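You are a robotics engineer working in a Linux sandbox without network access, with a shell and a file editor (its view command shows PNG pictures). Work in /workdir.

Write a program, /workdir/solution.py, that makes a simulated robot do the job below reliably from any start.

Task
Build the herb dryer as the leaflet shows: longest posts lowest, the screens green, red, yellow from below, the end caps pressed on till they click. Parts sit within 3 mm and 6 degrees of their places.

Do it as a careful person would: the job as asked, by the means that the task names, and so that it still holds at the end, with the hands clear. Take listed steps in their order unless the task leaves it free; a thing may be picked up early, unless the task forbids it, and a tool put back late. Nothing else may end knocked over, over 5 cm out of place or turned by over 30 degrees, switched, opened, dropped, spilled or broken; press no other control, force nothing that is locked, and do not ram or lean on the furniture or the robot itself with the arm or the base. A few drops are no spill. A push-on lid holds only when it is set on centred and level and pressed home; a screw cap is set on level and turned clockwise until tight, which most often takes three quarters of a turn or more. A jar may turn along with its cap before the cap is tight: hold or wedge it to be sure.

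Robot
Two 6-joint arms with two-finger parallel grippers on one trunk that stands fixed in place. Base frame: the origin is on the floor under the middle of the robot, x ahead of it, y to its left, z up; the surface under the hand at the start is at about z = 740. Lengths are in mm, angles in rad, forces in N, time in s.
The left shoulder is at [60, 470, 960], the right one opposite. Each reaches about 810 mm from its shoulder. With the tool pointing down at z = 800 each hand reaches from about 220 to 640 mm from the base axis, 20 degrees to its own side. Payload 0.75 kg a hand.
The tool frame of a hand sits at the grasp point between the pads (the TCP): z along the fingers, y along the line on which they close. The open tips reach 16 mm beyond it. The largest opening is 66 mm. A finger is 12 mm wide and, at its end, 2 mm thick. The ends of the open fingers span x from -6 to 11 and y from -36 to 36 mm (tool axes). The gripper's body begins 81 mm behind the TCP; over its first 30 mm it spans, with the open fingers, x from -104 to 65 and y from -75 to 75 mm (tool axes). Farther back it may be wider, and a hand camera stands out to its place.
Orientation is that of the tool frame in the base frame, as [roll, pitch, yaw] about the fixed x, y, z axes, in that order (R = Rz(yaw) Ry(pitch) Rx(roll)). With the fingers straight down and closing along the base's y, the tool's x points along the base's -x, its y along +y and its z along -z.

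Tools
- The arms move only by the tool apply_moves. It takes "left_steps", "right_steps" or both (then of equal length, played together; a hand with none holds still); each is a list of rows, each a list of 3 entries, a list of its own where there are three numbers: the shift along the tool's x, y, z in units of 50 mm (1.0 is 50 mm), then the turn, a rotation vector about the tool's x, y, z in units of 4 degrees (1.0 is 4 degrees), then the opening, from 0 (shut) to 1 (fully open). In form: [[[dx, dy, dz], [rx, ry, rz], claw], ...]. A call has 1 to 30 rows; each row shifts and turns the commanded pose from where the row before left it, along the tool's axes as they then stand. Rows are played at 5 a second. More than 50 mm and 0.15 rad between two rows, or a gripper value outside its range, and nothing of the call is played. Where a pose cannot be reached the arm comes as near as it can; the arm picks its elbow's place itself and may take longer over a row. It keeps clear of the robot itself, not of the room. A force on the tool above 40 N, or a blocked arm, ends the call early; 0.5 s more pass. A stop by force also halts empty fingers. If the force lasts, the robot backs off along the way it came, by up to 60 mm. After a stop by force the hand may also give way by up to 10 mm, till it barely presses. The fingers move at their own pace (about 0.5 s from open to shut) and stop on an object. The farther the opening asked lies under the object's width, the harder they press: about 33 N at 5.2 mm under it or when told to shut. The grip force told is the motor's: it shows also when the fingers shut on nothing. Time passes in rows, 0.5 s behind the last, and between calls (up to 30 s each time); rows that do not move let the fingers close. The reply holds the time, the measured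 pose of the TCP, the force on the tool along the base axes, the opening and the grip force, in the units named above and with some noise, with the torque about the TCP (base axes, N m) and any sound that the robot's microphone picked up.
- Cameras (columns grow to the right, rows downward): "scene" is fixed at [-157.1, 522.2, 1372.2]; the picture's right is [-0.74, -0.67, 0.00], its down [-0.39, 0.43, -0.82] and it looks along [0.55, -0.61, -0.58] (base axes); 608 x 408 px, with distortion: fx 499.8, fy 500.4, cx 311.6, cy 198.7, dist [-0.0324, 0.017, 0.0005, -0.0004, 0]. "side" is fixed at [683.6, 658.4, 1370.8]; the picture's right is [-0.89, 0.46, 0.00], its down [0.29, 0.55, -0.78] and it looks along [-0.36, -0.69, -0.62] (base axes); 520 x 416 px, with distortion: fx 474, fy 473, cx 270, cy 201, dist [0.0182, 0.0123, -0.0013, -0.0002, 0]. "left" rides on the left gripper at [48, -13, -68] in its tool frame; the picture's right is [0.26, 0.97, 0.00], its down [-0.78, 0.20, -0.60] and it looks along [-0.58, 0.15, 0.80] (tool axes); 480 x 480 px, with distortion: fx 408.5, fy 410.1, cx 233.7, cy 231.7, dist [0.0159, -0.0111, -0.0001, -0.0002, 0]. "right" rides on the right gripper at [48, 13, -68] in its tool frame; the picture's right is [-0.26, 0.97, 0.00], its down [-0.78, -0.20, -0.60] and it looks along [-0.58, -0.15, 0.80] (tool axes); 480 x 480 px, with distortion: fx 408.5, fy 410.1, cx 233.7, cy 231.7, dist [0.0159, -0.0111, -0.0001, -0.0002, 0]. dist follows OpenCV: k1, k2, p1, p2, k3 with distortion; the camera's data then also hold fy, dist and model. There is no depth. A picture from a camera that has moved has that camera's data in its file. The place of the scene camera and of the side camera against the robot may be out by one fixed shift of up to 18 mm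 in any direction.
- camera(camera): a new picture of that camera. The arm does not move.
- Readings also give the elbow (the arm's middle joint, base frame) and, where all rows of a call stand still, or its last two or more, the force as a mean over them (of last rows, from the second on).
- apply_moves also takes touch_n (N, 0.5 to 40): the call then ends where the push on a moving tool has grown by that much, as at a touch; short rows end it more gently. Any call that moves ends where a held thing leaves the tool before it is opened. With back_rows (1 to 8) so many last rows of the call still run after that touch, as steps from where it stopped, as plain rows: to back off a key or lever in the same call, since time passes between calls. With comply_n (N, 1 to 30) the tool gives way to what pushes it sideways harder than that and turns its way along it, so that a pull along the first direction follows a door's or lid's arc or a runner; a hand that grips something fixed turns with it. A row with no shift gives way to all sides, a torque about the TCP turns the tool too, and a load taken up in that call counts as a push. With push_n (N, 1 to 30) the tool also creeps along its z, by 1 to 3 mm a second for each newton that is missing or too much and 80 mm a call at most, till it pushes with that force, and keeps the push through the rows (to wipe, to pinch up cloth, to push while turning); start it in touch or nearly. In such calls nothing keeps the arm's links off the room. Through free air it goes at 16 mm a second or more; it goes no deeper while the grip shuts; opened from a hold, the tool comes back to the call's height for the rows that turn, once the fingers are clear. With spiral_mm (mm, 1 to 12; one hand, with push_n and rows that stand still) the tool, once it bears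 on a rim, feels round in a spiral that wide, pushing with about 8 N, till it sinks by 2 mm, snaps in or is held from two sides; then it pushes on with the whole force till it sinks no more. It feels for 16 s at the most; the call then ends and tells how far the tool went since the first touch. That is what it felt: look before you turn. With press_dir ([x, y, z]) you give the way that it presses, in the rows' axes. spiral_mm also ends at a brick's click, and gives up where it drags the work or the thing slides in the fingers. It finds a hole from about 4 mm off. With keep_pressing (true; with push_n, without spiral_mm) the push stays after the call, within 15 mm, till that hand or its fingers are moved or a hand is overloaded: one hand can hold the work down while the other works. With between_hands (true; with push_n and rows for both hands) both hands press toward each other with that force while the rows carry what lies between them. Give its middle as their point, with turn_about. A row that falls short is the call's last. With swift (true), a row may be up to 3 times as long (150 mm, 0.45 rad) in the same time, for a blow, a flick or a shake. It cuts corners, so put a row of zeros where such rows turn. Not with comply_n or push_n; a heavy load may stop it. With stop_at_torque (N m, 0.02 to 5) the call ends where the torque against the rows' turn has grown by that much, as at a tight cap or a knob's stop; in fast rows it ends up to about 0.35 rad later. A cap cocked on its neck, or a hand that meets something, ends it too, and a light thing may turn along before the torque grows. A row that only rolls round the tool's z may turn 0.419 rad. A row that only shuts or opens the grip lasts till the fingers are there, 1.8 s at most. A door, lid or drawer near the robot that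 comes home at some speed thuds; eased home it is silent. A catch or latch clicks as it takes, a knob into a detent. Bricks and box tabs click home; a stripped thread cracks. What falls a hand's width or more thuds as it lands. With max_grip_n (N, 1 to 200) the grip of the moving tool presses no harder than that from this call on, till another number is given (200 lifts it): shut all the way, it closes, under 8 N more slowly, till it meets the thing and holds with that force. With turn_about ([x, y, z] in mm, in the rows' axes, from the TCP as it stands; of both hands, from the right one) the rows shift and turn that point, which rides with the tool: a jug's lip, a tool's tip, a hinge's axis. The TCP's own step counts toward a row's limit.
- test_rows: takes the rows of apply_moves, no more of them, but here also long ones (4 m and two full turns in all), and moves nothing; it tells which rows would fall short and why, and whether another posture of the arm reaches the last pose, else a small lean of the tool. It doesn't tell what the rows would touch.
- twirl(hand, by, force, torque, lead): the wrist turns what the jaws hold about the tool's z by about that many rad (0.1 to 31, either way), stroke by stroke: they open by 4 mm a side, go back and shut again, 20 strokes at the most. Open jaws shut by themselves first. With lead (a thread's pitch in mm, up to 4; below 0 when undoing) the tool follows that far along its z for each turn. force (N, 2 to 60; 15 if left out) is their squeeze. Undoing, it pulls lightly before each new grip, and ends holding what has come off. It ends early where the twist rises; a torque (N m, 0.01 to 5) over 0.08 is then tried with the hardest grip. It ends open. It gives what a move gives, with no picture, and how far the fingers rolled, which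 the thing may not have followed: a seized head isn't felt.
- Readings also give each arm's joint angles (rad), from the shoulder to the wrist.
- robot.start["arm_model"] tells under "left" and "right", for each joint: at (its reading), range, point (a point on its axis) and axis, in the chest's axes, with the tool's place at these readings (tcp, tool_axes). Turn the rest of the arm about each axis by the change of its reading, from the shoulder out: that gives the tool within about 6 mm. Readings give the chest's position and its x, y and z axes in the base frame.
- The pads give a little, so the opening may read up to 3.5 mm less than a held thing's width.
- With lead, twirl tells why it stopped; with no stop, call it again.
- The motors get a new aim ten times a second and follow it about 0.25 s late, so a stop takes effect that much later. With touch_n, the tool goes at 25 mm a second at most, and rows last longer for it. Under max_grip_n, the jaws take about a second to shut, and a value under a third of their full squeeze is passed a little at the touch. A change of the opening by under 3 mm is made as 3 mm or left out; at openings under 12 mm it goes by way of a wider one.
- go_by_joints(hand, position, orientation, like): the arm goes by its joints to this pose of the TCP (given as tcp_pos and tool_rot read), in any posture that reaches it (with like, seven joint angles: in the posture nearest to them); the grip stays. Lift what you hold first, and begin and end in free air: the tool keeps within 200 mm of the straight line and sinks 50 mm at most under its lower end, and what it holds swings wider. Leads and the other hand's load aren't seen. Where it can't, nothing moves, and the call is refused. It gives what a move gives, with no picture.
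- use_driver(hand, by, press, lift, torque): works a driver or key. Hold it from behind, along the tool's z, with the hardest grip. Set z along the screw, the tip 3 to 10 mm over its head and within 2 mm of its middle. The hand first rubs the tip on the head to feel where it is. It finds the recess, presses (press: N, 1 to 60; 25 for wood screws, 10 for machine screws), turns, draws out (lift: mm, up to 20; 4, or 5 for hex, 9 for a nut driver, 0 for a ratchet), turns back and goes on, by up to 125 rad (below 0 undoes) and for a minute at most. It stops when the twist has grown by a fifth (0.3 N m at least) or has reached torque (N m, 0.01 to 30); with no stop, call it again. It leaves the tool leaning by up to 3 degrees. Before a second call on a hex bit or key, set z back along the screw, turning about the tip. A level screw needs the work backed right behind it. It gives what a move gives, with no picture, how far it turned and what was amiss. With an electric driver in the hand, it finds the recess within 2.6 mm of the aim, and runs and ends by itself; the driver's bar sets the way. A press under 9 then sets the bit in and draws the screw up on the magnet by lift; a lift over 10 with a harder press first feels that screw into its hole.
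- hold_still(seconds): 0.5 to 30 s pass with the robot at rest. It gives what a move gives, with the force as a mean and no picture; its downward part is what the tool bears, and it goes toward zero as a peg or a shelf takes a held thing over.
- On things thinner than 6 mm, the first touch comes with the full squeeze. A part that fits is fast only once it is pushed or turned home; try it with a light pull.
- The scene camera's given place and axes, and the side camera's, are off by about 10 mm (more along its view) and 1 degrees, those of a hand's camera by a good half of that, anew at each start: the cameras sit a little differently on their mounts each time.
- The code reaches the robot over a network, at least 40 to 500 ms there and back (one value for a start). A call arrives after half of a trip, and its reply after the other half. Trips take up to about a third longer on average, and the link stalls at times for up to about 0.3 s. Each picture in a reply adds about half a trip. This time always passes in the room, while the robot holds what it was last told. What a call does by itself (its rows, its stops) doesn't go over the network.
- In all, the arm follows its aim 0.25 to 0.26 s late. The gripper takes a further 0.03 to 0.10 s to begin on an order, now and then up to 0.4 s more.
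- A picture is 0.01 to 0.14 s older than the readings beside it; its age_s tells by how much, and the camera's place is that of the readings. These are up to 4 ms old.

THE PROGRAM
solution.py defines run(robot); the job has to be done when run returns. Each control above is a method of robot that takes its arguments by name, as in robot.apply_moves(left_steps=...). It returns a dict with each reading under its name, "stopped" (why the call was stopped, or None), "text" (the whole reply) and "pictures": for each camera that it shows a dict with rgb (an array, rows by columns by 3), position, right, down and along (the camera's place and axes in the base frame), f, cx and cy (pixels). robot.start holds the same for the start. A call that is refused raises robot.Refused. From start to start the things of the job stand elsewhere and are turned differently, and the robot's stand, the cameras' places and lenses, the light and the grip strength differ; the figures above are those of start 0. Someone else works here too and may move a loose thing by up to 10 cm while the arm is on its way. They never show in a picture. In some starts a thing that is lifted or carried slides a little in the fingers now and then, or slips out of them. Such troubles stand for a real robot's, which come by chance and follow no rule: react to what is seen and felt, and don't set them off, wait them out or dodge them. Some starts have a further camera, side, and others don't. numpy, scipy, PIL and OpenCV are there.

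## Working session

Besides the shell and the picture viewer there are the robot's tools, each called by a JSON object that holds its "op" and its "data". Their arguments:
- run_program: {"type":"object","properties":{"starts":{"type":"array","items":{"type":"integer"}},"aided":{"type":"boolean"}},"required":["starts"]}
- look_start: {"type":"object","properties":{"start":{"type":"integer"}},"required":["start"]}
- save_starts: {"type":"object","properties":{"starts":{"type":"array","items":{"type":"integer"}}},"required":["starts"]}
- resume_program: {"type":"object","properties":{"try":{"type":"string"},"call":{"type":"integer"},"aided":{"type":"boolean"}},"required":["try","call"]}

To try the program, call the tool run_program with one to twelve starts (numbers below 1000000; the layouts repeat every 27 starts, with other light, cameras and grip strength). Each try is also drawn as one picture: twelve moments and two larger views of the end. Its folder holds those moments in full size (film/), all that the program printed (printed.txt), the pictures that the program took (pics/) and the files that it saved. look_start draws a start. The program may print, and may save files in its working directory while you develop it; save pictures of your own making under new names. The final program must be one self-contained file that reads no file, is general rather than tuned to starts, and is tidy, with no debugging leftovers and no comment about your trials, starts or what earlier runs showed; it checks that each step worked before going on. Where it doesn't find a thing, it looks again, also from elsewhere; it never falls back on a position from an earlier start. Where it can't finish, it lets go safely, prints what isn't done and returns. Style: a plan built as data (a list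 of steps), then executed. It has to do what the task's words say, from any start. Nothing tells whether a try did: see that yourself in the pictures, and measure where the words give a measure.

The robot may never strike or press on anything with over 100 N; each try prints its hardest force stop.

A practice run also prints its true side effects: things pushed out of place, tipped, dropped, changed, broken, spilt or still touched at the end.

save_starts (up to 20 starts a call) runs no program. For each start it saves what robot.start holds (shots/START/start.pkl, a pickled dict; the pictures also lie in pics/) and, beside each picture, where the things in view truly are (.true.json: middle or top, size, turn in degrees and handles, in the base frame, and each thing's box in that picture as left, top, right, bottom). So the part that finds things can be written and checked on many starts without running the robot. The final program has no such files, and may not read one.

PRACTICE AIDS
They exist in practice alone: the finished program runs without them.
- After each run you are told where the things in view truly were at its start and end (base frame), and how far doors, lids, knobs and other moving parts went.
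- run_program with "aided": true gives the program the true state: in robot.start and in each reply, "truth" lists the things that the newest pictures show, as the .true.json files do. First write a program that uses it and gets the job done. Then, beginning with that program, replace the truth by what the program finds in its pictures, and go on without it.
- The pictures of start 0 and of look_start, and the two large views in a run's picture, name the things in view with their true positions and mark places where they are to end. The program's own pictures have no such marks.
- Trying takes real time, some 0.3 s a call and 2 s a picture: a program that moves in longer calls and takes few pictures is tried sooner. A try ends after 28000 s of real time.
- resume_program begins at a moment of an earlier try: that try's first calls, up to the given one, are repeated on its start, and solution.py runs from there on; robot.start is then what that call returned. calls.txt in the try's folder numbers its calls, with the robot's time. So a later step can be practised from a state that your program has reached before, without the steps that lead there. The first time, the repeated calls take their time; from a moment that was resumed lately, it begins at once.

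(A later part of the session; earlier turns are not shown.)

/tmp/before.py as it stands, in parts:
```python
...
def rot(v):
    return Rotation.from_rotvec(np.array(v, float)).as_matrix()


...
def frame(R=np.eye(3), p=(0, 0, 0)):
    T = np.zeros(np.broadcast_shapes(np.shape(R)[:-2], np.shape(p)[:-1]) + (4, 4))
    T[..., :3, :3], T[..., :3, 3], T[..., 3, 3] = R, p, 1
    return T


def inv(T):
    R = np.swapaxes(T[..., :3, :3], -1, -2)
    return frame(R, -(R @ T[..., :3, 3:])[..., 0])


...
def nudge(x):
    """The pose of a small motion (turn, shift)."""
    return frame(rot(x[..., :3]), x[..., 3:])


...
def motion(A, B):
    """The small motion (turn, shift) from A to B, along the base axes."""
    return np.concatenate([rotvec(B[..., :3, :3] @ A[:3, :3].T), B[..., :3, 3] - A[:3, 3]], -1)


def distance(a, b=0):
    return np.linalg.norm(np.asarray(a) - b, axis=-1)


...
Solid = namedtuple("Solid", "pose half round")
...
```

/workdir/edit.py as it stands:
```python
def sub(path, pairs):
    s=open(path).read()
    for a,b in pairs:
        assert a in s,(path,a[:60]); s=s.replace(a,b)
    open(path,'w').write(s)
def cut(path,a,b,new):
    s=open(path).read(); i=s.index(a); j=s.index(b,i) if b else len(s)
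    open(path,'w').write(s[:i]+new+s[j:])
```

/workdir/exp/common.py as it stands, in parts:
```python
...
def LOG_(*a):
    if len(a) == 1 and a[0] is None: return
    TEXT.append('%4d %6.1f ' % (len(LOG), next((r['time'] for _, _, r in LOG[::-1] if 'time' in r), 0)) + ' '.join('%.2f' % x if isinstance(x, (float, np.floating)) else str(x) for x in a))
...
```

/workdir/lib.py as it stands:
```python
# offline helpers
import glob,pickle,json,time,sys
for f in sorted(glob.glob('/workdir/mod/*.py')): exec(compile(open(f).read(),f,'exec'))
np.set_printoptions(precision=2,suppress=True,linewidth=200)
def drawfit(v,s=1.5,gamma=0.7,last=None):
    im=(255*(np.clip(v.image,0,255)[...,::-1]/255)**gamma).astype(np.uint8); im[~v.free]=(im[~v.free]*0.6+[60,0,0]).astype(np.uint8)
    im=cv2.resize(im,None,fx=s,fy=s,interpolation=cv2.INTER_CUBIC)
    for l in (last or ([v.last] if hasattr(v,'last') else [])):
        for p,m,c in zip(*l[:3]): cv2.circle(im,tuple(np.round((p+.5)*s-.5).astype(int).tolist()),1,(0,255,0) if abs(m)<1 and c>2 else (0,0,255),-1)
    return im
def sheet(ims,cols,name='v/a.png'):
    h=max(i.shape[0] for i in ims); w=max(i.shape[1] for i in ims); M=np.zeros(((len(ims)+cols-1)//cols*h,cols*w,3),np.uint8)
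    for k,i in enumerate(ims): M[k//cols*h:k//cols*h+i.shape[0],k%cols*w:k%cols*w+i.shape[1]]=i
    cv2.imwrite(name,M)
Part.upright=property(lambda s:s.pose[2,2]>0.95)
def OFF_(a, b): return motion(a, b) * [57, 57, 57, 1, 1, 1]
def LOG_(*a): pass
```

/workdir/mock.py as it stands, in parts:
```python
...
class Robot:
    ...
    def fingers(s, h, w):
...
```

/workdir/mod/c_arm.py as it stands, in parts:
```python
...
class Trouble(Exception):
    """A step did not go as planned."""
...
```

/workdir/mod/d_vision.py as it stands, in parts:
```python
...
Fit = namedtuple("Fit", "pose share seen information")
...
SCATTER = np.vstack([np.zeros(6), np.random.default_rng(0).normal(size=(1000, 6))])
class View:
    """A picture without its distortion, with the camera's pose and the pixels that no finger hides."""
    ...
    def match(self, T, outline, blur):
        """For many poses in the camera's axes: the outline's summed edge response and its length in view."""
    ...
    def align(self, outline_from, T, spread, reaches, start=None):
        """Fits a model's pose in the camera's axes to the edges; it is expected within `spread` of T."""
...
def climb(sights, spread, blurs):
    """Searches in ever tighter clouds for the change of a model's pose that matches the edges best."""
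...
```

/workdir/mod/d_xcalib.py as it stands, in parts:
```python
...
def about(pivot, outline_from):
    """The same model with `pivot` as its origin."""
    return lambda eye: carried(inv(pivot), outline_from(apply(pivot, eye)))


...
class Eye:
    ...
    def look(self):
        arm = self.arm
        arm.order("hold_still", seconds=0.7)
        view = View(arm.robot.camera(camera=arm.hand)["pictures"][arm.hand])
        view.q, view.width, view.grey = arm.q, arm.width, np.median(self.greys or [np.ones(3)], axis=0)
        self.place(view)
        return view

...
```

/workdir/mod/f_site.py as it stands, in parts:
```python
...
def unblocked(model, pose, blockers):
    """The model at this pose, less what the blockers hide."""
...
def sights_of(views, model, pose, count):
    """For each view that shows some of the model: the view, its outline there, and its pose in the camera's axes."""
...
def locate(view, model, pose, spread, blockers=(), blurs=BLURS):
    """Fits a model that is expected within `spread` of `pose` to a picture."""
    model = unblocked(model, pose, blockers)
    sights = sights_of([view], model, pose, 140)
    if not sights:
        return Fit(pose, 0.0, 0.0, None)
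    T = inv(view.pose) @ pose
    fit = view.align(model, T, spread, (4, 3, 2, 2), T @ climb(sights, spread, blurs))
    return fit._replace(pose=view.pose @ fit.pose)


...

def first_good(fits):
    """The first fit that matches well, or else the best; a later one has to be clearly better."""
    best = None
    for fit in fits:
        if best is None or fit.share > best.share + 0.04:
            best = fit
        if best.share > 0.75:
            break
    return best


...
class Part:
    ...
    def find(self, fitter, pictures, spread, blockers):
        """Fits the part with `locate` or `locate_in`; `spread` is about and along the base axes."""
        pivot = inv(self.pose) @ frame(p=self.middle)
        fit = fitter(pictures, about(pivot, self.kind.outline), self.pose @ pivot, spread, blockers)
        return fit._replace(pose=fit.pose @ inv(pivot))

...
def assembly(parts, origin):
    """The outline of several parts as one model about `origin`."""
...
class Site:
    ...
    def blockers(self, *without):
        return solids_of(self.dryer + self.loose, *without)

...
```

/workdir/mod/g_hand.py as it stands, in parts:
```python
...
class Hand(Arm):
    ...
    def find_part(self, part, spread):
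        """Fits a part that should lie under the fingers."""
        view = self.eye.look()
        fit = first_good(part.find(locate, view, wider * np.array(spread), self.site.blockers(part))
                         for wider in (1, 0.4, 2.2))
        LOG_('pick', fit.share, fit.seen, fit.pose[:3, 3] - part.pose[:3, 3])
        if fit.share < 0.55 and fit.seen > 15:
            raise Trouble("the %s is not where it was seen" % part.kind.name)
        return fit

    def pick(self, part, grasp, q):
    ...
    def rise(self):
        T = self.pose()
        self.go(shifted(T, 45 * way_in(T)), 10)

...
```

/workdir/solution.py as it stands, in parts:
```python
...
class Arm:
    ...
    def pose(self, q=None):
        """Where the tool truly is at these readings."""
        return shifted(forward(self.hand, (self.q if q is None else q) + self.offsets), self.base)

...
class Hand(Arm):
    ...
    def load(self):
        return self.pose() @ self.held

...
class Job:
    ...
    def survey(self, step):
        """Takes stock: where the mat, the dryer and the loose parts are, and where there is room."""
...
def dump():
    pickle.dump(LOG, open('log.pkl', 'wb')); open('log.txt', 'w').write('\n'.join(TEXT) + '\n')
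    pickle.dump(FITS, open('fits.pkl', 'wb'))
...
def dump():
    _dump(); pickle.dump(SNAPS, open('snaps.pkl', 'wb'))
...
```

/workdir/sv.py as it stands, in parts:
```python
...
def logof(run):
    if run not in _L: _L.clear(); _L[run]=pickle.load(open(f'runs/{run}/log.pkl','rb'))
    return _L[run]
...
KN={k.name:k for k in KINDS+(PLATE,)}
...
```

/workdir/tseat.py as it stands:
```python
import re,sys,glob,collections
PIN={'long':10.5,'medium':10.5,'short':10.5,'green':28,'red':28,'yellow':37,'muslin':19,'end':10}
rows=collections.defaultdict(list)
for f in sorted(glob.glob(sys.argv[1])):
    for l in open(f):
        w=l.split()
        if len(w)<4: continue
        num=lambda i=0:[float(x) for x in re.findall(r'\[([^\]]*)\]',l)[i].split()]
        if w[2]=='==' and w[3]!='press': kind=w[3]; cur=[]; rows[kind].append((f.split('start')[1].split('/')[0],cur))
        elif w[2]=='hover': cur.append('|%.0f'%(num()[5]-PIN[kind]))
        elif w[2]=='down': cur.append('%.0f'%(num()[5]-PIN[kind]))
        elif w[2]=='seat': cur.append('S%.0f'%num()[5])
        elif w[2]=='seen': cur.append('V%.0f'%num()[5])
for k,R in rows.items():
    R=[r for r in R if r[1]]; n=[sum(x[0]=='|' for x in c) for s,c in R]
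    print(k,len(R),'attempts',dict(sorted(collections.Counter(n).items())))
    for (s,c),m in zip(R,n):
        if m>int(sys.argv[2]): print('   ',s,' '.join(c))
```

View /workdir/v/a.png

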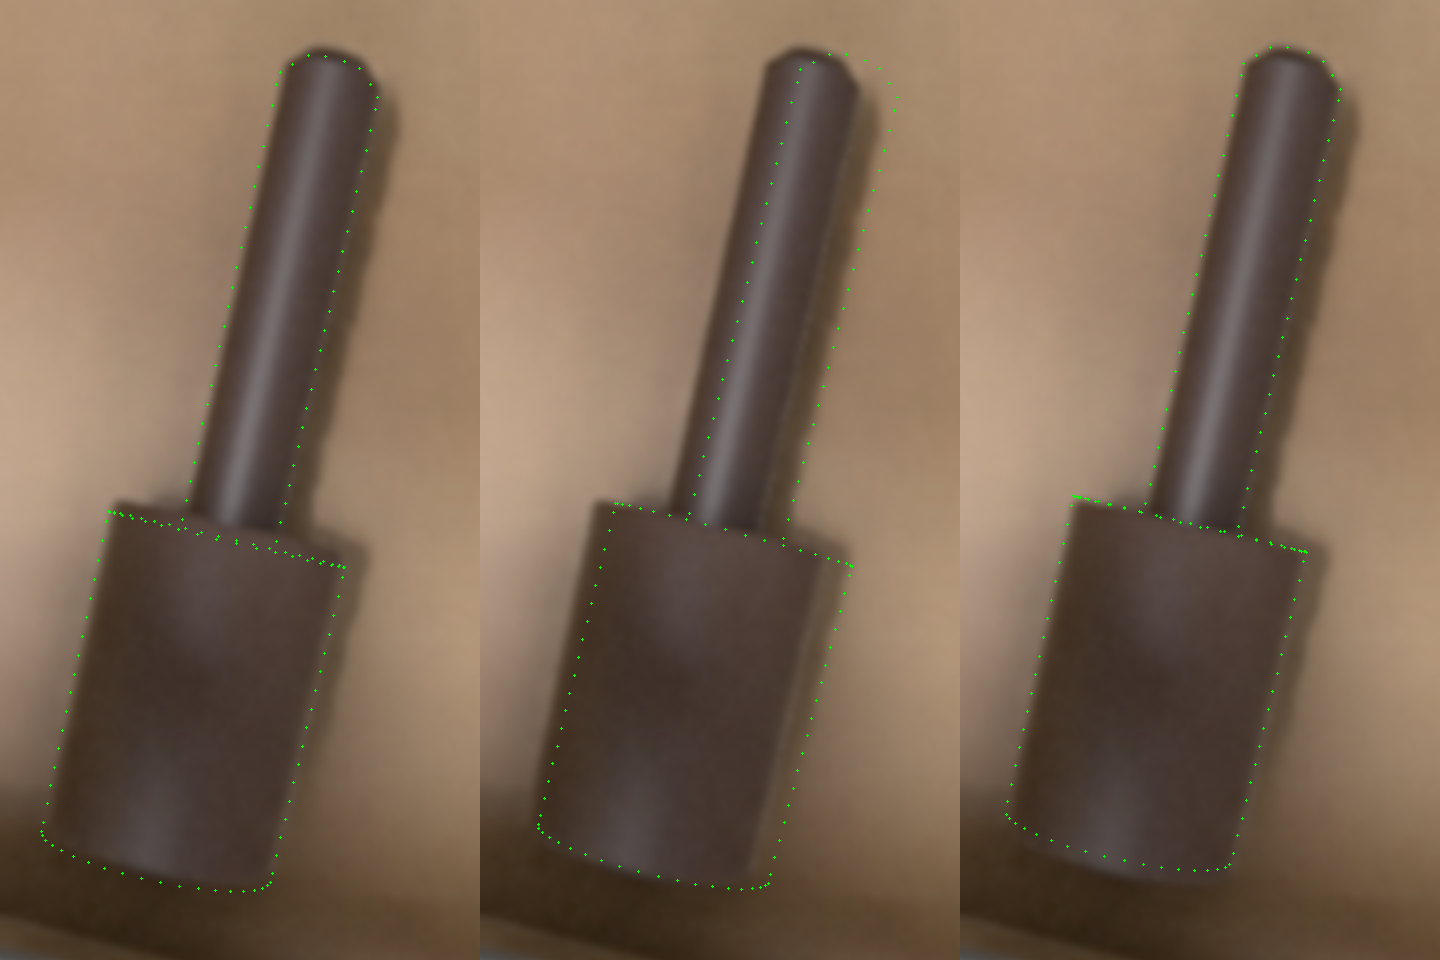

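```bash
cd /workdir && python - <<'E'
import glob,re,numpy as np
R={}
for f in sorted(glob.glob('runs/01[89]*/log.txt')+glob.glob('runs/02*/log.txt')):
    cur=''
    for l in open(f):
        if ' == ' in l: cur=' '.join(l.split('==')[1].split()[:2])+(' L' if re.search(r'up \[[^\]]*[ -]0\.\d? ?\]',l) else '')
        m=re.match(r'\s*(\d+)\s+\S+\s+(pick|load|goal) (\S+) (\S+) (.*)',l)
        if m: R.setdefault(m[2],[]).append((float(m[3]),float(m[4]),f[5:16],int(m[1]),cur,m[5][:45]))
for k,rows in R.items():
    rows=[r for r in rows if r[1]>15]; A=np.array([r[0] for r in rows]); print(k,len(A),np.percentile(A,[0,1,5,10,50]).round(2))
    for r in sorted(rows)[:22 if k=='pick' else 14]: print('   ',*r)
E
grep -h TROUBLE runs/01[89]*/log.txt runs/020*/log.txt runs/022*/log.txt | cut -c13-110 | sort | uniq -c
```

```text
pick 672 [0.12 0.47 0.77 0.79 0.9 ]
    0.12 53.22 019_start77 748 end cap [ 2.7 -1.5  0. ]
    0.17 52.94 020_start80 746 end cap [ 1.5 -0.8  0.1]
    0.4 128.78 022_start79 629 short post L [0.5 0.7 0.2]
    0.42 120.43 022_start79 752 short post L [0.3 0.3 0.3]
    0.42 120.47 022_start79 567 short post L [0.6 0.2 0.5]
    0.42 126.09 022_start79 505 short post L [0.9 0.3 0.1]
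    0.46 110.69 018_start38 535 short post L [ 0.4 -0.2  0.8]
    0.47 49.99 019_start78 434 medium post L [  0.7 -11.5  -0.8]
    0.48 114.18 022_start79 690 short post L [ 0.9 -0.2  3. ]
    0.62 103.86 022_start68 589 short post [ 0.7 -0.9 -0.1]
    0.63 56.65 021_start62 1090 end cap [1.4 3.9 1.9]
    0.67 104.18 022_start59 467 short post [-0.8  0.7 -0.5]
    0.68 111.75 022_start67 514 short post L [ 1.3 -1.6 -2.7]
    0.69 65.29 021_start62 501 medium post [-0.2  0.1  0. ]
    0.71 103.07 021_start54 557 short post [ 0.1 -0.1 -0.1]
    0.72 104.65 018_start47 434 short post [-0.  -1.2 -1.3]
    0.73 79.75 022_start63 266 medium post [ 0.2  0.7 -1.6]
    0.73 106.54 019_start75 546 short post [-0.8  0.5 -0.5]
    0.73 117.63 019_start75 454 medium post L [0.3 1.  1.6]
    0.74 67.09 020_start80 472 short post [-0.2  0.   0.7]
    0.74 105.53 022_start69 532 short post [-0.  -0.5 -0.6]
    0.74 118.25 020_start70 606 muslin cover [-0.4  0.8 -0.1]
load 1488 [0.62 0.71 0.77 0.8  0.91]
    0.62 56.23 022_start59 417 medium post L [-0.8  0.9 -0.6 -0.4  0.5  1. ]
    0.63 41.27 019_start60 376 medium post L [-0.1  0.8  0.   1.4  0.4 -2.4]
    0.63 74.29 021_start64 670 short post [-0.7  1.3 -0.2 -1.1 -0.4  1.3]
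    0.66 40.06 021_start64 1118 end cap [-0.5 -3.7 -0.8  4.9  1.1 -4. ]
    0.68 50.28 019_start60 311 medium post [ 0.4 -0.5  0.2 -0.4 -0.4  0.3]
    0.68 57.43 020_start80 566 short post L [ 0.7  1.3  0.6 -0.1 -0.3  0.9]
    0.69 66.36 021_start64 659 short post [ 0.  -0.1 -0.   0.2  0.2 -0. ]
    0.69 120.1 021_start64 432 medium post [-0.4  1.1  0.1 -1.4  0.1 -0.1]
    0.69 120.69 019_start75 412 medium post [-0.1  1.4  0.  -0.1  0.1 -0.2]
    0.69 121.84 020_start12 518 short post [-0.5 -6.1  0.2 -0.3  0.5  0.5]
    0.7 55.47 021_start54 367 medium post [-0.4  1.  -0.1 -1.2 -0.3  1.3]
    0.7 75.61 022_start68 668 short post L [ 0. -0.  0.  0. -0.  0.]
    0.7 124.63 022_start68 597 short post [ 0.2  1.3 -0.  -0.3  0.1  0.1]
    0.71 47.16 020_start6/ 671 end cap [-1.4 -5.3  1.3  2.7 -0.5 -2.5]
goal 1135 [0.53 0.64 0.71 0.76 0.86]
    0.53 103.22 022_start57 331 long post [ 0.  -1.3 -0.1] [0.7 0.5 0.3]
    0.59 108.99 019_start76 251 long post [ 0.1 -0.5  1.3] [0.2 0.3 0.2]
    0.6 48.4 022_start67 752 end cap [ 0.4 -7.6 -1.3] [-0.1  0.2 -0.3]
    0.6 96.12 019_start75 297 long post [ 0.4 -0.1  1.1] [0.2 0.5 0.4]
    0.61 42.85 022_start69 681 end cap [ 0.1  1.6 -0.1] [ 0.3 -0.1  0.3]
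    0.62 95.35 019_start75 303 long post [0.6 0.  0.8] [0.1 0.5 0.4]
    0.63 83.25 021_start62 289 long post [-0.5 -0.1  0.9] [-0.3  0.2  0.1]
    0.63 102.25 021_start62 283 long post [-0.1 -0.1  0.1] [0.2 0.1 0.3]
    0.63 120.16 020_start80 236 long post [-0.  -0.4  2.3] [-0.5  0.5 -0. ]
    0.63 122.01 018_start47 233 long post [-0.2 -0.3  1.6] [-0.4  0.2  0.2]
    0.64 17.15 019_start76 164 long post [ 0.2 -0.4  0.2] [-0.  -0.   0.1]
    0.64 66.5 019_start75 675 short post L [-0.1 -0.9  1.5] [ 0.  -0.2 -0.3]
    0.64 73.68 022_start68 536 short post [-7.  -0.2 -1.2] [ 0.2  0.  -0.1]
    0.64 94.18 022_start63 216 long post [-0.1  0.1  0.6] [0.1 0.3 0. ]
      1 TROUBLE out of reach
      2 TROUBLE the end cap is not where it was seen
      1 TROUBLE the left arm fell short
      1 TROUBLE the left arm was stopped: stopped in row 5 (left hand): the held thing left the tool; the 
      1 TROUBLE the medium post is not where it was seen
      2 TROUBLE the right arm fell short
      6 TROUBLE the short post is not where it was seen
```

```bash
cd /workdir && cat replay.py; ls -la runs/022_start79 | head -20; cp solution.py /workdir/exp/built_022.py
```

```text
"""Replays a logged try offline: python replay.py RUN [solution.py]; writes survey.pkl into the run's folder."""
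import sys, os, pickle
run_=sys.argv[1]; src=open(sys.argv[2] if len(sys.argv)>2 else '/workdir/solution.py').read()
st=int(run_.split('start')[1]); L=pickle.load(open(f'/workdir/runs/{run_}/log.pkl','rb'))
class R:
    class Refused(Exception): pass
    start=pickle.load(open(f'/workdir/shots/{st}/start.pkl','rb')); i=0
    def __getattr__(s,name):
        def call(**k):
            n,kk,r=L[s.i]; assert n==name,(s.i,n,name); s.i+=1; return r
        return call
import json
r=R(); r.start['truth']=json.load(open(f'/workdir/shots/{st}/pics/000_scene.true.json'))['things']
os.makedirs(f'/tmp/rp/{run_}',exist_ok=True); os.chdir(f'/tmp/rp/{run_}')
g={}; exec(compile(src,'solution','exec'),g); g['run'](r)
os.system(f'cp survey.pkl /workdir/runs/{run_}/; cp log.txt /workdir/runs/{run_}/log_replay.txt; rm log.pkl')
total 150072
drwxr-xr-x  4 agent agent      4096 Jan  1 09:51 .
drwxr-xr-x 86 agent agent      4096 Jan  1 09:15 ..
-rw-r--r--  1 agent agent     18538 Jan  1  1970 calls.txt
drwxr-xr-x  2 agent agent      4096 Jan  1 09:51 film
-rw-r--r--  1 agent agent   1347239 Jan  1  1970 film.png
-rw-r--r--  1 agent agent   2389984 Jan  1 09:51 fits.pkl
-rw-r--r--  1 agent agent 125082232 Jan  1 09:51 log.pkl
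-rw-r--r--  1 agent agent     22530 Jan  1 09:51 log.txt
drwxr-xr-x  2 agent agent     16384 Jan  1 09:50 pics
-rw-r--r--  1 agent agent       294 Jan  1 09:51 printed.txt
-rw-r--r--  1 agent agent   4124336 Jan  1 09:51 snaps.pkl
-rw-r--r--  1 agent agent    110153 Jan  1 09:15 solution.py
-rw-r--r--  1 agent agent  20531525 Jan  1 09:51 survey.pkl
```

{"op": "save_starts", "data": {"starts": [57,59,63,67,68,69,73,79]}}

```text
shots/57: start.pkl, pics/000_scene.true.json, pics/000_right.true.json, pics/000_left.true.json, pics/000_side.true.json
shots/59: start.pkl, pics/000_scene.true.json, pics/000_right.true.json, pics/000_left.true.json, pics/000_side.true.json
shots/63: start.pkl, pics/000_scene.true.json, pics/000_right.true.json, pics/000_left.true.json, pics/000_side.true.json
shots/67: start.pkl, pics/000_scene.true.json, pics/000_right.true.json, pics/000_left.true.json, pics/000_side.true.json
shots/68: start.pkl, pics/000_scene.true.json, pics/000_right.true.json, pics/000_left.true.json, pics/000_side.true.json
shots/69: start.pkl, pics/000_scene.true.json, pics/000_right.true.json, pics/000_left.true.json, pics/000_side.true.json
shots/73: start.pkl, pics/000_scene.true.json, pics/000_right.true.json, pics/000_left.true.json, pics/000_side.true.json
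shots/79: start.pkl, pics/000_scene.true.json, pics/000_right.true.json, pics/000_left.true.json, pics/000_side.true.json
```

```bash
cd /workdir && cat > rp2.py <<'E'
"""Replays a run with its own program and stores every single-picture fit as a test case: python rp2.py RUN"""
import sys, os, pickle, json, inspect, numpy as np
run_=sys.argv[1]; src=open(f'/workdir/runs/{run_}/solution.py').read()
st=int(run_.split('start')[1]); L=pickle.load(open(f'/workdir/runs/{run_}/log.pkl','rb'))
class End(BaseException): pass
class R:
    class Refused(Exception): pass
    start=pickle.load(open(f'/workdir/shots/{st}/start.pkl','rb')); i=0
    def __getattr__(s,name):
        def call(**k):
            if s.i>=len(L) or L[s.i][0]!=name: print('diverged',s.i,name); raise End
            s.i+=1; return L[s.i-1][2]
        return call
r=R(); os.makedirs(f'/tmp/rp/{run_}',exist_ok=True); os.chdir(f'/tmp/rp/{run_}')
g={}; exec(compile(src,'solution','exec'),g); g['dump']=lambda:None
CASES=[]; old=g['locate']
def locate(view,model,pose,spread,blockers=(),blurs=g['BLURS']):
    fit=old(view,model,pose,spread,blockers,blurs)
    if blurs:
        f=sys._getframe(1); who=None
        while f and not who:
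            if f.f_code.co_name in ('find_part','find_load','find_goal','is_astray'): who=f
            f=f.f_back
        name=who.f_code.co_name; v=who.f_locals; inv=g['inv']
        if name in ('find_part','is_astray'): parts=[(v['part'].kind.name,v['part'].pose.copy())]
        elif name=='find_load': parts=[(v['self'].part.kind.name,v['self'].load())]
        else: parts=[(p.kind.name,p.pose.copy()) for p in v['bearing']]
        if not CASES or (CASES[-1]['index'],CASES[-1]['who'])!=(view.index,name):
            CASES.append(dict(index=view.index,who=name,cam=view.pose,free=np.packbits(view.free),grey=view.grey,parts=parts,pose=pose,spread=np.array(spread),blockers=[tuple(b) for b in blockers],blurs=blurs,fits=[]))
        CASES[-1]['fits'].append((fit.pose,fit.share,fit.seen))
    return fit
g['locate']=locate
try: g['run'](r)
except End: pass
pickle.dump(CASES,open(f'/workdir/runs/{run_}/cases.pkl','wb')); print(run_,r.i,len(L),len(CASES)); os.system('rm -f survey.pkl')
E
echo ok
```

```text
ok
```

```bash
cd /workdir && export OMP_NUM_THREADS=1 && (for s in 79 67 68 57 59 63 69 73; do echo 022_start$s; done | xargs -P 2 -n 1 python rp2.py > /tmp/rp2.out 2>&1; cat /tmp/rp2.out | cut -c1-150)
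```

```text
Still running in the background as job /tmp/bash_jobs.1000/10554b4b6600 (pid 12094).
```

```bash
cd /workdir && cat /tmp/rp2.out | cut -c1-150; ls -la runs/022*/cases.pkl; ps aux --sort=-%cpu | head -4 | cut -c1-200
```

```text
done 29 of 29
022_start67 831 831 151
fit short post: the short post is not where it was seen
fit short post: the short post is not where it was seen
fit short post: the short post is not where it was seen
fit short post: the short post is not where it was seen
fit short post: the short post is not where it was seen
done 17 of 29
022_start79 811 811 98
fit medium post: the left arm was stopped: stopped in row 5 (left hand): the held thing left the tool; the commanded pose is now the measured one
done 29 of 29
022_start68 943 943 157
done 29 of 29
022_start57 919 919 151
done 29 of 29
022_start59 857 857 151
done 29 of 29
022_start63 817 817 151
-rw-r--r-- 1 agent agent 5667740 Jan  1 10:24 runs/022_start57/cases.pkl
-rw-r--r-- 1 agent agent 5669155 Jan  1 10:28 runs/022_start59/cases.pkl
-rw-r--r-- 1 agent agent 5668325 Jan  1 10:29 runs/022_start63/cases.pkl
-rw-r--r-- 1 agent agent 5668128 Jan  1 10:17 runs/022_start67/cases.pkl
-rw-r--r-- 1 agent agent 5889476 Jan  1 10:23 runs/022_start68/cases.pkl
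-rw-r--r-- 1 agent agent 3701331 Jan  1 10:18 runs/022_start79/cases.pkl
USER       PID %CPU %MEM    VSZ   RSS TTY      STAT START   TIME COMMAND
```

```bash
cd /workdir && cat > t51.py <<'E'
"""For each stored fit: shares and poses from several starts."""
from sv import *
import lib,sys,time
lib.LOG_=lambda *a: None
def case_model(c):
    parts=[Part(KN[n],T) for n,T in c['parts']]
    if c['who']=='find_goal': return assembly(parts,c['pose'])
    return about(inv(parts[0].pose)@c['pose'],parts[0].kind.outline)
def case_view(run,c):
    v=View(list(logof(run)[c['index']-1][2]['pictures'].values())[0]); v.pose,v.grey=c['cam'],c['grey']; v.free=np.unpackbits(c['free'])[:480*480].reshape(480,480).astype(bool); return v
if __name__=='__main__':
  for run in sys.argv[1:]:
    out=[]; t0=time.time()
    for c in pickle.load(open(f'runs/{run}/cases.pkl','rb')):
        v=case_view(run,c); B=[Solid(*b) for b in c['blockers']]; model=unblocked(case_model(c),c['pose'],B); T=inv(v.pose)@c['pose']; sp=c['spread']
        sights=sights_of([v],model,c['pose'],140)
        if not sights: continue
        al=lambda S: v.align(model,T,sp,(4,3,2,2),T@S)
        alts={'prior':al(np.eye(4)),'fine':al(climb(sights,sp,(1.5,1.5,1,1))),'mid':al(climb(sights,sp,(2.5,1.5,1.5,1)))}
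        for k in range(1,7): alts['r%d'%k]=al(nudge(SCATTER[k]*sp*0.4))
        old=first_good(Fit(p,s,n,None) for p,s,n in c['fits'])
        res={'old':(old.share,motion(c['pose'],old.pose))}; res.update({k:(f.share,motion(c['pose'],v.pose@f.pose)) for k,f in alts.items()})
        out.append((run,c['index'],c['who'],c['parts'][-1][0],old.seen,res))
    pickle.dump(out,open(f'/tmp/t51_{run}.pkl','wb')); print(run,len(out),time.time()-t0)
E
sleep 200; export OMP_NUM_THREADS=1; ls runs/022*/cases.pkl | wc -l; for s in 79 67 68 57 59 63 69 73; do echo 022_start$s; done | timeout 370 xargs -P 2 -n 1 python t51.py
```

```text
8
022_start79 98 34.91434025764465
022_start67 151 53.06836915016174
022_start68 157 54.202011823654175
022_start57 151 52.342286825180054
022_start59 151 52.18738627433777
022_start63 151 52.443771839141846
022_start69 152 54.77590870857239
022_start73 155 54.339410066604614
```

```bash
cd /workdir && cat > t52.py <<'E'
import pickle,glob,numpy as np
np.set_printoptions(precision=1,suppress=True,linewidth=200)
A=sum((pickle.load(open(f,'rb')) for f in sorted(glob.glob('/tmp/t51_*.pkl'))),[])
A=[a for a in A if a[4]>15]
print(len(A))
for run,i,who,kind,seen,res in A:
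    old=res['old']; k=max(res,key=lambda k:res[k][0]); b=res[k]; d=np.linalg.norm((b[1]-old[1])[3:])
    if b[0]>old[0]+0.06 and d>0.8 or np.linalg.norm(old[1][3:])>5:
        print(run[-2:],i,who[-5:],kind[:8],'%.0f'%seen,'old %.2f'%old[0],old[1][3:],k,'%.2f'%b[0],b[1][3:],'|',*['%s %.2f'%(k[0],res[k][0]) for k in ('prior','fine','mid')])
E
python t52.py
```

```text
1165
57 236 _goal base pla 41 old 0.75 [-0.2 -0.4 -0.7] r6 0.81 [-0.9  0.3  0. ] | p 0.75 f 0.75 m 0.75
57 534 _load red scre 244 old 0.92 [-1.5  0.7 -7.2] mid 0.92 [-1.5  0.7 -7.2] | p 0.39 f 0.92 m 0.92
57 554 _part short po 123 old 0.84 [1.  2.  5.3] fine 0.84 [1.  2.  5.3] | p 0.68 f 0.84 m 0.83
57 715 _load muslin c 330 old 0.91 [-2.1  1.7 -5.7] fine 0.91 [-2.1  1.7 -5.7] | p 0.45 f 0.91 m 0.91
59 226 _load long pos 97 old 0.78 [ 1.   0.5 -0.3] prior 0.86 [-0.2  0.   0.7] | p 0.86 f 0.78 m 0.78
59 288 _load medium p 117 old 0.80 [-0.2 -0.5 -0.1] prior 0.87 [0.3 0.5 0.6] | p 0.87 f 0.82 m 0.82
59 301 _load medium p 117 old 0.76 [-0.  -0.   0.1] r6 0.91 [-0.8  0.4  0.6] | p 0.77 f 0.75 m 0.76
59 401 _part medium p 38 old 1.00 [9.  1.8 0.3] old 1.00 [9.  1.8 0.3] | p 0.25 f 1.00 m 1.00
59 417 _load medium p 56 old 0.62 [-0.3 -0.4 -1.1] r3 0.71 [ 0.   0.1 -2. ] | p 0.70 f 0.68 m 0.66
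63 165 _load long pos 111 old 0.75 [ 1.   0.2 -0.5] r4 0.85 [0.1 0.  0. ] | p 0.83 f 0.75 m 0.75
63 212 _load long pos 114 old 0.77 [ 0.9  0.  -0.1] r6 0.85 [-0.2  0.1  0.5] | p 0.85 f 0.77 m 0.77
63 248 _load green sc 260 old 0.86 [-0.7  0.3  1.7] r5 0.99 [-0.3  0.   0.1] | p 0.99 f 0.99 m 0.99
63 303 _load medium p 111 old 0.77 [ 0.2  0.5 -0.3] r6 0.90 [-0.4 -0.2  0.3] | p 0.76 f 0.77 m 0.78
63 316 _load medium p 111 old 0.78 [ 0.1  0.  -0. ] r4 0.87 [-0.8 -0.1  0.5] | p 0.78 f 0.78 m 0.78
63 555 _load short po 67 old 0.74 [-0.7 -0.2 -0.7] r6 0.82 [0.  0.  0.2] | p 0.73 f 0.73 m 0.74
67 227 _load long pos 106 old 0.83 [0.6 0.3 0.1] r5 0.90 [-0.4 -0.2  0.7] | p 0.88 f 0.84 m 0.83
67 227 _goal long pos 92 old 0.66 [ 0.2 -0.3  0.3] r4 0.86 [ 1.4 -1.1 -0.9] | p 0.57 f 0.73 m 0.74
67 374 _load medium p 102 old 0.78 [-0.3 -0.2 -0.9] r2 0.87 [-1.6 -0.9  1.4] | p 0.85 f 0.78 m 0.77
67 514 _part short po 112 old 0.68 [ 1.3 -1.8 -2.3] prior 0.79 [0.8 0.8 0.4] | p 0.79 f 0.60 m 0.61
67 538 _part short po 125 old 0.77 [ 7.6 -5.5  0. ] old 0.77 [ 7.6 -5.5  0. ] | p 0.37 f 0.75 m 0.76
67 616 _load muslin c 322 old 0.96 [ 0.3  0.2 -5.2] old 0.96 [ 0.3  0.2 -5.2] | p 0.45 f 0.95 m 0.95
67 752 _goal end cap 48 old 0.60 [ 0.4 -7.6 -1.3] r1 0.89 [ 0.1 -0.5 -0.6] | p 0.89 f 0.89 m 0.62
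68 224 _load long pos 110 old 0.73 [ 1.  -0.3 -0.5] r6 0.84 [ 0.  -0.2  0.1] | p 0.83 f 0.73 m 0.73
68 346 _load medium p 114 old 0.80 [ 0.4 -0.2 -0.2] r6 0.87 [-0.5  0.5  0.5] | p 0.80 f 0.80 m 0.80
68 358 _load medium p 114 old 0.77 [ 0. -0. -0.] r6 0.85 [-0.8  0.5  0.5] | p 0.78 f 0.78 m 0.78
68 536 _goal red scre 74 old 0.64 [-7.  -0.2 -1.2] prior 0.86 [1.3 0.7 0.2] | p 0.86 f 0.86 m 0.84
68 668 _load short po 76 old 0.70 [ 0.  0. -0.] r4 0.79 [1.  0.2 0.4] | p 0.70 f 0.70 m 0.70
68 858 _goal end cap 99 old 0.70 [ 0.3 -1.1 -0.9] r5 0.81 [-0.4 -0.6  0.7] | p 0.71 f 0.70 m 0.71
69 228 _load long pos 109 old 0.82 [ 0.4  0.2 -0.1] r6 0.94 [-0.5 -0.   0.4] | p 0.81 f 0.82 m 0.82
69 239 _goal long pos 108 old 0.68 [ 0.1 -1.9  0.6] r6 0.78 [ 0.1 -0.4  1. ] | p 0.75 f 0.70 m 0.70
69 488 _goal red scre 35 old 0.71 [-1.7  1.6  2. ] fine 0.80 [-0.4  1.   0.6] | p 0.73 f 0.80 m 0.64
69 512 _goal short po 51 old 0.84 [ 0.5  3.5 -1.6] r1 0.91 [ 0.3 -0.2 -1.7] | p 0.91 f 0.85 m 0.87
69 689 _part end cap 38 old 0.88 [-0.3  1.4  1.8] r3 0.96 [0.3 0.8 1. ] | p 0.88 f 0.88 m 0.88
69 737 stray end cap 55 old 0.77 [-1.   1.   3.6] fine 0.85 [1.1 1.4 1.6] | p 0.77 f 0.85 m 0.85
73 484 _load short po 109 old 0.79 [ 0.3  0.8 -1.8] r2 0.86 [-1.   0.2  0.4] | p 0.78 f 0.77 m 0.79
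73 571 _load short po 132 old 0.76 [ 0.3 -0.7  0.1] r6 0.83 [ 1.  -1.3 -0.2] | p 0.76 f 0.76 m 0.77
73 642 _load muslin c 328 old 0.75 [ 0.9  0.9 -2.5] fine 0.89 [0.3 0.2 0.4] | p 0.89 f 0.89 m 0.89
79 182 _load long pos 109 old 0.82 [ 1.1 -0.4 -0.3] r1 0.92 [ 0.3 -0.1  0.2] | p 0.92 f 0.81 m 0.80
79 215 _load long pos 101 old 0.77 [ 0.7  0.4 -0.3] r6 0.87 [-0.5 -0.2  0.6] | p 0.86 f 0.77 m 0.77
79 505 _part short po 126 old 0.42 [ 0.9 -1.5  0.1] r6 0.88 [ 1.3 -0.1 -2. ] | p 0.88 f 0.45 m 0.46
79 567 _part short po 120 old 0.42 [ 0.6 -1.4  0.1] r5 0.84 [-0.1 -0.3 -2.2] | p 0.84 f 0.41 m 0.41
79 629 _part short po 129 old 0.40 [ 0.5 -1.4  0.2] mid 0.87 [ 0.8 -0.2 -1.9] | p 0.86 f 0.87 m 0.87
79 690 _part short po 114 old 0.48 [ 0.9 -1.7  2.3] r4 0.89 [ 0.9 -0.1 -2.1] | p 0.89 f 0.44 m 0.39
79 752 _part short po 120 old 0.42 [ 0.3 -1.6 -0. ] mid 0.85 [ 0.6 -0.5 -1.9] | p 0.85 f 0.85 m 0.85
```

```bash
cd /workdir && cat > t53.py <<'E'
from sv import *
import glob,re
def pick(res,names,enough):
    best=None
    for k in names:
        if best is None or res[k][0]>best[0]+0.04: best=res[k]
        if best[0]>enough: break
    return best
R6=['r%d'%k for k in range(1,7)]
STR={'old':(['old'],1),'both.75':(['old','prior'],.75),'both':(['old','prior'],1),'multi.75':(['old','prior']+R6,.75),'multi.85':(['old','prior']+R6,.85),'multi':(['old','prior']+R6,1)}
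out={k:[] for k in STR}; kinds=[]
for f in sorted(glob.glob('/tmp/t51_*.pkl')):
    A=pickle.load(open(f,'rb')); run=A[0][0]; C={(c['index'],c['who']):c for c in pickle.load(open(f'runs/{run}/cases.pkl','rb'))}; A={(a[1],a[2]):a for a in A}
    for l in open(f'runs/{run}/log.txt'):
        m=re.match(r'\s*(\d+)\s+\S+\s+seen \[(.*)\]',l)
        if not m: continue
        i=int(m[1]); 
        if (i,'find_goal') not in A or (i,'find_load') not in A or abs(float(m[2].split()[-1]))>4: continue
        kinds.append(A[i,'find_load'][3])
        for k,(names,en) in STR.items():
            P=[]
            for who in ('find_load','find_goal'):
                c=C[i,who]; x=pick(A[i,who][5],names,en)[1]; T=frame(rot(x[:3])@c['pose'][:3,:3],c['pose'][:3,3]+x[3:])
                P.append(T@inv(c['pose'])@c['parts'][0][1] if who=='find_load' else T)
            out[k].append((P[0]-P[1])[:3,3])
kinds=np.array(kinds)
for k,v in out.items():
    d=distance(np.array(v)[:,:2]); print('%9s'%k,len(d),'rms %.3f'%np.sqrt((d**2).mean()),np.percentile(d,[50,90,98,100]).round(2).tolist(),{n[:5]:round(float(np.sqrt((d[kinds==n]**2).mean())),2) for n in ('long post','medium post','short post','end cap')})
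E
python t53.py
```

```text
      old 153 rms 1.175 [0.75, 1.55, 2.88, 6.95] {'long ': 0.74, 'mediu': 1.0, 'short': 1.17, 'end c': 1.77}
  both.75 153 rms 1.020 [0.71, 1.46, 2.22, 3.63] {'long ': 0.67, 'mediu': 1.0, 'short': 1.17, 'end c': 1.18}
     both 153 rms 1.011 [0.71, 1.46, 2.22, 3.63] {'long ': 0.66, 'mediu': 0.97, 'short': 1.17, 'end c': 1.18}
 multi.75 153 rms 1.033 [0.71, 1.48, 2.22, 3.63] {'long ': 0.7, 'mediu': 1.0, 'short': 1.17, 'end c': 1.22}
 multi.85 153 rms 1.046 [0.71, 1.55, 2.62, 3.63] {'long ': 0.7, 'mediu': 1.07, 'short': 1.17, 'end c': 1.22}
    multi 153 rms 1.043 [0.71, 1.55, 2.62, 3.63] {'long ': 0.69, 'mediu': 1.06, 'short': 1.17, 'end c': 1.22}
```

```bash
cd /workdir && python - <<'E'
from edit import sub
sub('mod/f_site.py',[('''    """Fits a model that is expected within `spread` of `pose` to a picture."""''',
'''    """Fits a model that is expected within `spread` of `pose` to a picture. Shadows can mislead the search, so a
    fit that starts from the pose itself is taken where it is clearly better."""'''),
('''    fit = view.align(model, T, spread, (4, 3, 2, 2), T @ climb(sights, spread, blurs))
    return fit._replace(pose=view.pose @ fit.pose)''',
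'''    starts = [T @ climb(sights, spread, blurs), T] if blurs else [T]
    fit = first_good((view.align(model, T, spread, (4, 3, 2, 2), start) for start in starts), 0.96)
    return fit._replace(pose=view.pose @ fit.pose)'''),
('''def first_good(fits):''','''def first_good(fits, good=0.75):'''),
('''        if best.share > 0.75:''','''        if best.share > good:''')])
sub('mod/g_hand.py',[('''        """Fits a part that should lie under the fingers."""
        view = self.eye.look()
        fit = first_good(part.find(locate, view, wider * np.array(spread), self.site.blockers(part))
                         for wider in (1, 0.4, 2.2))
        LOG_('pick', fit.share, fit.seen, fit.pose[:3, 3] - part.pose[:3, 3])
        if fit.share < 0.55 and fit.seen > 15:
            raise Trouble("the %s is not where it was seen" % part.kind.name)
        return fit
''','''        """Fits a part that should lie under the fingers; if it does not show there, looks again from farther up."""
        for again in (False, True):
            if again:
                self.rise()
            view = self.eye.look()
            fit = first_good(part.find(locate, view, wider * np.array(spread), self.site.blockers(part))
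                             for wider in (1, 0.4, 2.2))
            LOG_('pick', fit.share, fit.seen, fit.pose[:3, 3] - part.pose[:3, 3])
            if fit.share >= 0.55 or fit.seen <= 15 and not again:
                return fit
        raise Trouble("the %s is not where it was seen" % part.kind.name)
''')])
E
python tseat.py "runs/022*/log.txt" 1 | tail -30; awk '$1>=200 && $1<=345' runs/022_start57/log.txt | grep -E "==|hover|seen|TROUBLE|goal|load" | cut -c1-130 | head -70
```

```text
long 32 attempts {1: 31, 2: 1}
    73 |1 1 -1 |5 0 -2 -6 S1 V1
green 8 attempts {1: 8}
medium 32 attempts {1: 32}
red 8 attempts {1: 8}
short 31 attempts {1: 30, 2: 1}
    68 |5 1 0 |4 -0 -7 S1 V2
yellow 7 attempts {1: 7}
muslin 7 attempts {1: 7}
end 28 attempts {1: 27, 2: 1}
    73 |3 -1 -1 |4 -6 S2 V1
 219  555.9 == long post left cost 6.69 [542.9  62.5 793.9] up [ 0. -0.  1.] to [516.    0.9 772. ] [0. 0. 1.] tilt 30 [ 0.   0.  
 232  608.3 load 0.94 125.84 [ 0.7  0.7 -0.4 -0.9  0.2  0.2]
 236  614.3 load 0.89 124.56 [-0.2 -1.   0.1  1.4  0.   0.3]
 236  614.3 goal 0.75 41.44 [-0.2 -0.4 -0.7] [-0.   0.   0.1]
 238  617.0 hover 0 [-0.   0.  -0.1  0.  -0.3 15.6]
 244  622.5 load 0.84 126.23 [-0.2  2.3  0.1 -0.7  0.1  0.1]
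 244  622.5 goal 0.66 19.68 [-0.8 -0.4 -0.4] [-0.  -0.   0.1]
 244  622.5   seen [ 1.6  1.6 -0.   0.6  0.2  1. ]
 248  627.9 == long post right cost 6.59 [ 490.7 -202.1  792.9] up [0. 0. 1.] to [ 531.  -138.3  772. ] [0. 0. 1.] tilt 10 [ 2.4  
 262  664.6 load 0.87 108.73 [-1.2  0.8  0.2 -1.4 -0.6 -0.4]
 266  672.5 load 0.87 107.99 [ 0.1 -0.2 -0.   0.3 -0.1  0.6]
 266  672.5 goal 0.78 61.03 [-0.6 -0.7 -0. ] [-0.1  0.1 -0. ]
 267  674.0 hover 0 [-0.2 -0.1 -0.   0.2  0.3 15.9]
 272  678.8 load 0.83 109.46 [ 0.1  1.3 -0.   0.   0.  -0.4]
 272  678.8 goal 0.82 39.71 [-0.9 -1.1 -0.4] [0.1 0.  0.2]
 272  678.8   seen [-0.5  0.9 -0.   0.3  0.4  0.4]
 276  684.1 == long post left cost 6.34 [377.6  96.6 793.3] up [0. 0. 1.] to [424.5  -9.  772. ] [0. 0. 1.] tilt 20 [ 1.2  0.  51.
 290  716.9 load 0.94 111.05 [ 0.1  0.7 -0.  -0.7  0.2  0.8]
 294  723.1 load 0.95 110.93 [-0.  -0.1  0.   0.7  0.   0.3]
 294  723.1 goal 0.89 179.87 [-0.3 -0.6  0.4] [0.2 0.1 0.2]
 295  724.9 hover 0 [ 0.4 -0.  -0.  -0.7  0.9 13.9]
 300  729.3 load 0.93 111.89 [-0.2  1.3  0.1  0.  -0.  -0.4]
 300  729.3 goal 0.88 147.37 [-0.  -0.5 -0.1] [ 0.1 -0.   0.1]
 300  729.3   seen [ 0.8  0.6  0.   0.1  0.  -0. ]
 304  734.7 == long post right cost 5.87 [ 496.1 -254.   792.8] up [0. 0. 1.] to [ 439.5 -148.2  772. ] [0. 0. 1.] tilt 10 [ 2.4  
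 319  763.7 load 0.84 106.96 [-0.3 -1.2  0.1  0.4 -0.3 -0.3]
 324  770.7 load 0.89 107.24 [-0.1  0.7  0.   0.1 -0.2  1.1]
 324  770.7 goal 0.71 124.65 [ 0.7 -1.2 -0.9] [0.7 0.2 0.3]
 326  773.4 hover 0 [-0.2 -0.  -0.5  0.5 -0.8 13.6]
 331  777.8 load 0.82 112.06 [-0.6  2.8  0.1 -0.1 -0.  -0.8]
 331  777.8 goal 0.53 103.22 [ 0.  -1.3 -0.1] [0.7 0.5 0.3]
 331  777.8   seen [-1.4  2.2  0.  -0.5  0.6  0.6]
 335  783.3 == green screen left cost 10.69 [344.6 218.9 768.6] up [ 0. -0.  1.] to [477.7 -73.6 828. ] [0. 0. 1.] tilt 30 [-51.  
```

```bash
cd /workdir && awk '$1<=219' runs/022_start57/log.txt | grep -vE "old$" | grep -E "plate|cal|mat|views|guess|\+|  - .* 0\.[5-9]" | cut -c1-150 | grep -v "  + " | tail -48; echo; grep -B12 -A3 TROUBLE runs/022_start68/log.txt | cut -c1-170
```

```text
 102  204.1   - end cap 0.52 [338.2 -11.1 759.5] [ 0.  0. -1.] 
 102  204.1   - end cap 0.51 [338.2 -11.2 759.7] [ 0. -0. -1.] 
 102  204.1   - end cap 0.51 [ 355.7 -168.5  760. ] [-0.  0. -1.] 
 102  204.1 guess end cap [338.7 -12.  760.2] [-0.  0.  1.]
 109  247.8 views 1 2
 109  247.8   - end cap 0.73 [340.8  -9.3 761.5] [-0.  0.  1.] 
 109  247.8 guess end cap [ 356.3 -169.3  760.5] [0. 0. 1.]
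 116  262.3 views 2 2
 116  262.3   - end cap 0.77 [ 356.7 -165.7  761.3] [0. 0. 1.] 
 116  262.3   - end cap 0.18 [ 367.6 -154.9  761.4] [ 0.8  0.7 -0. ] 
 116  262.3 guess end cap [ 342.2 -109.7  760.2] [0. 0. 1.]
 123  279.0 views 3 2
 123  279.0   - end cap 0.75 [ 343.2 -105.3  761.1] [-0.  0.  1.] 
 123  279.0 guess medium post [644.2 141.1 750. ] [1.  0.2 0. ]
 131  325.6 views 4 2
 131  325.6   - medium post 0.60 [643.1 140.  749.3] [1.  0.2 0. ] 
 131  325.6   - medium post 0.58 [643.1 140.  749.3] [1.  0.2 0. ] 
 131  325.6   - medium post 0.55 [643.2 139.9 749.1] [ 1.   0.2 -0. ] 
 131  325.6   - medium post 0.52 [643.5 139.9 749.5] [1.  0.2 0. ] 
 131  325.6 guess medium post [189.7 387.7 750. ] [-0.1  1.   0. ]
 139  349.7 views 5 2
 139  349.7 guess medium post [610.8 134.7 750. ] [-1.  -0.2  0. ]
 146  368.5 views 6 2
 146  368.5   - medium post 0.56 [643.4 138.6 749.6] [1.  0.2 0. ] 
 146  368.5   - medium post 0.55 [615.6 133.8 749.6] [-1.  -0.2 -0. ] 
 146  368.5   - medium post 0.55 [615.7 134.2 749.7] [-1.  -0.2 -0. ] 
 146  368.5   - medium post 0.54 [643.4 139.6 749.5] [1.  0.2 0. ] 
 146  368.5   - medium post 0.53 [616.5 133.4 748.6] [-1.  -0.2 -0. ] 
 146  368.5   - medium post 0.53 [616.6 133.8 748.3] [-1.  -0.2 -0. ] 
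 146  368.5   - medium post 0.50 [644.1 139.  749. ] [1.  0.2 0. ] 
 146  368.5 guess medium post [199.2 352.7 750. ] [ 0.5 -0.9  0. ]
 154  388.7 views 7 2
 154  388.7   - medium post 0.22 [209.  396.1 750.1] [ 0.5  0.9 -0. ] 
 154  388.7   - medium post 0.18 [208.9 396.2 750.7] [0.5 0.9 0. ] 
 193  463.1 views 8 12
 193  463.1 guess medium post [644.2 141.1 750. ] [1.  0.2 0. ]
 201  508.4 views 9 2
 201  508.4   - medium post 0.58 [642.9 139.2 749.8] [1.  0.2 0. ] 
 201  508.4   - medium post 0.57 [642.9 139.4 750. ] [1.  0.2 0. ] 
 201  508.4   - medium post 0.52 [614.9 133.6 750.5] [-1.  -0.2 -0. ] 
 201  508.4   - medium post 0.50 [615.3 133.2 750. ] [-1.  -0.2 -0. ] 
 201  508.4 guess medium post [ 265.1 -535.3  750. ] [0.7 0.7 0. ]
 209  530.5 views 10 2
 209  530.5   - medium post 0.22 [ 266.8 -536.5  750.3] [0.7 0.7 0. ] 
 209  530.5   - medium post 0.17 [ 267.1 -536.4  751. ] [0.7 0.7 0. ] 
 209  530.5 guess medium post [642.5 128.9 750. ] [1. 0. 0.]
 219  555.9 views 11 2
 219  555.9   - medium post 0.63 [643.3 138.7 750.8] [1.  0.2 0. ] 

 362  707.1 == medium post left cost 27.16 [640.5 361.8 750.2] up [ 1. -0.  0.] to [319.8  97.9 762. ] [0.1 1.  0. ] tilt 115 [-9.8  0.   6.5] 38.00 [-0.2  0.8  1.5  0.2 
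 368  726.6 pick 0.76 121.31 [0.8 0.1 1.1]
 371  731.7 at [ 0.2  0.3 -0.1]
 374  736.9 width 19.10 -0.01
 376  738.3 load 0.75 108.39 [-0.2  1.2  0.5  0.6 -0.1  0.1]
 381  748.3 load 0.95 106.28 [-0.  -3.5 -0.2 -0.9  0.4  1.1]
 384  752.9   set [-0.5 -0.2  0.1  0.4 -2.2  0.7] [-2.   3.6  3.8]
 385  753.8   set [-0.4 -0.1  0.2  0.3 -2.2  0.7] [-3.9  5.1  1.7]
 387  757.1 == medium post left cost 12.00 [323.8 130.5 762. ] up [0.1 1.  0. ] to [426.8 -59.9 846. ] [0. 0. 1.] tilt 50 [-5.4  0.  40.1] 38.00 [-0.6  0.5  2.1 -1.4  0.6
 393  773.2 pick 0.95 121.90 [1.7 0.1 0.6]
 396  778.2 at [-0.4 -0.1 -0.2]
 399  784.0 !! apply_moves stopped in row 5 (left hand): the held thing left the tool; the commanded pose is now the measured one []
 399  784.0 TROUBLE the left arm was stopped: stopped in row 5 (left hand): the held thing left the tool; the commanded pose is now the measured one
 443  863.5 views 3 12
 456  888.4 views 4 3
 456  888.4 dryer 0.88 [ 0.   0.   0.   0.  -0.2  0.1]
```

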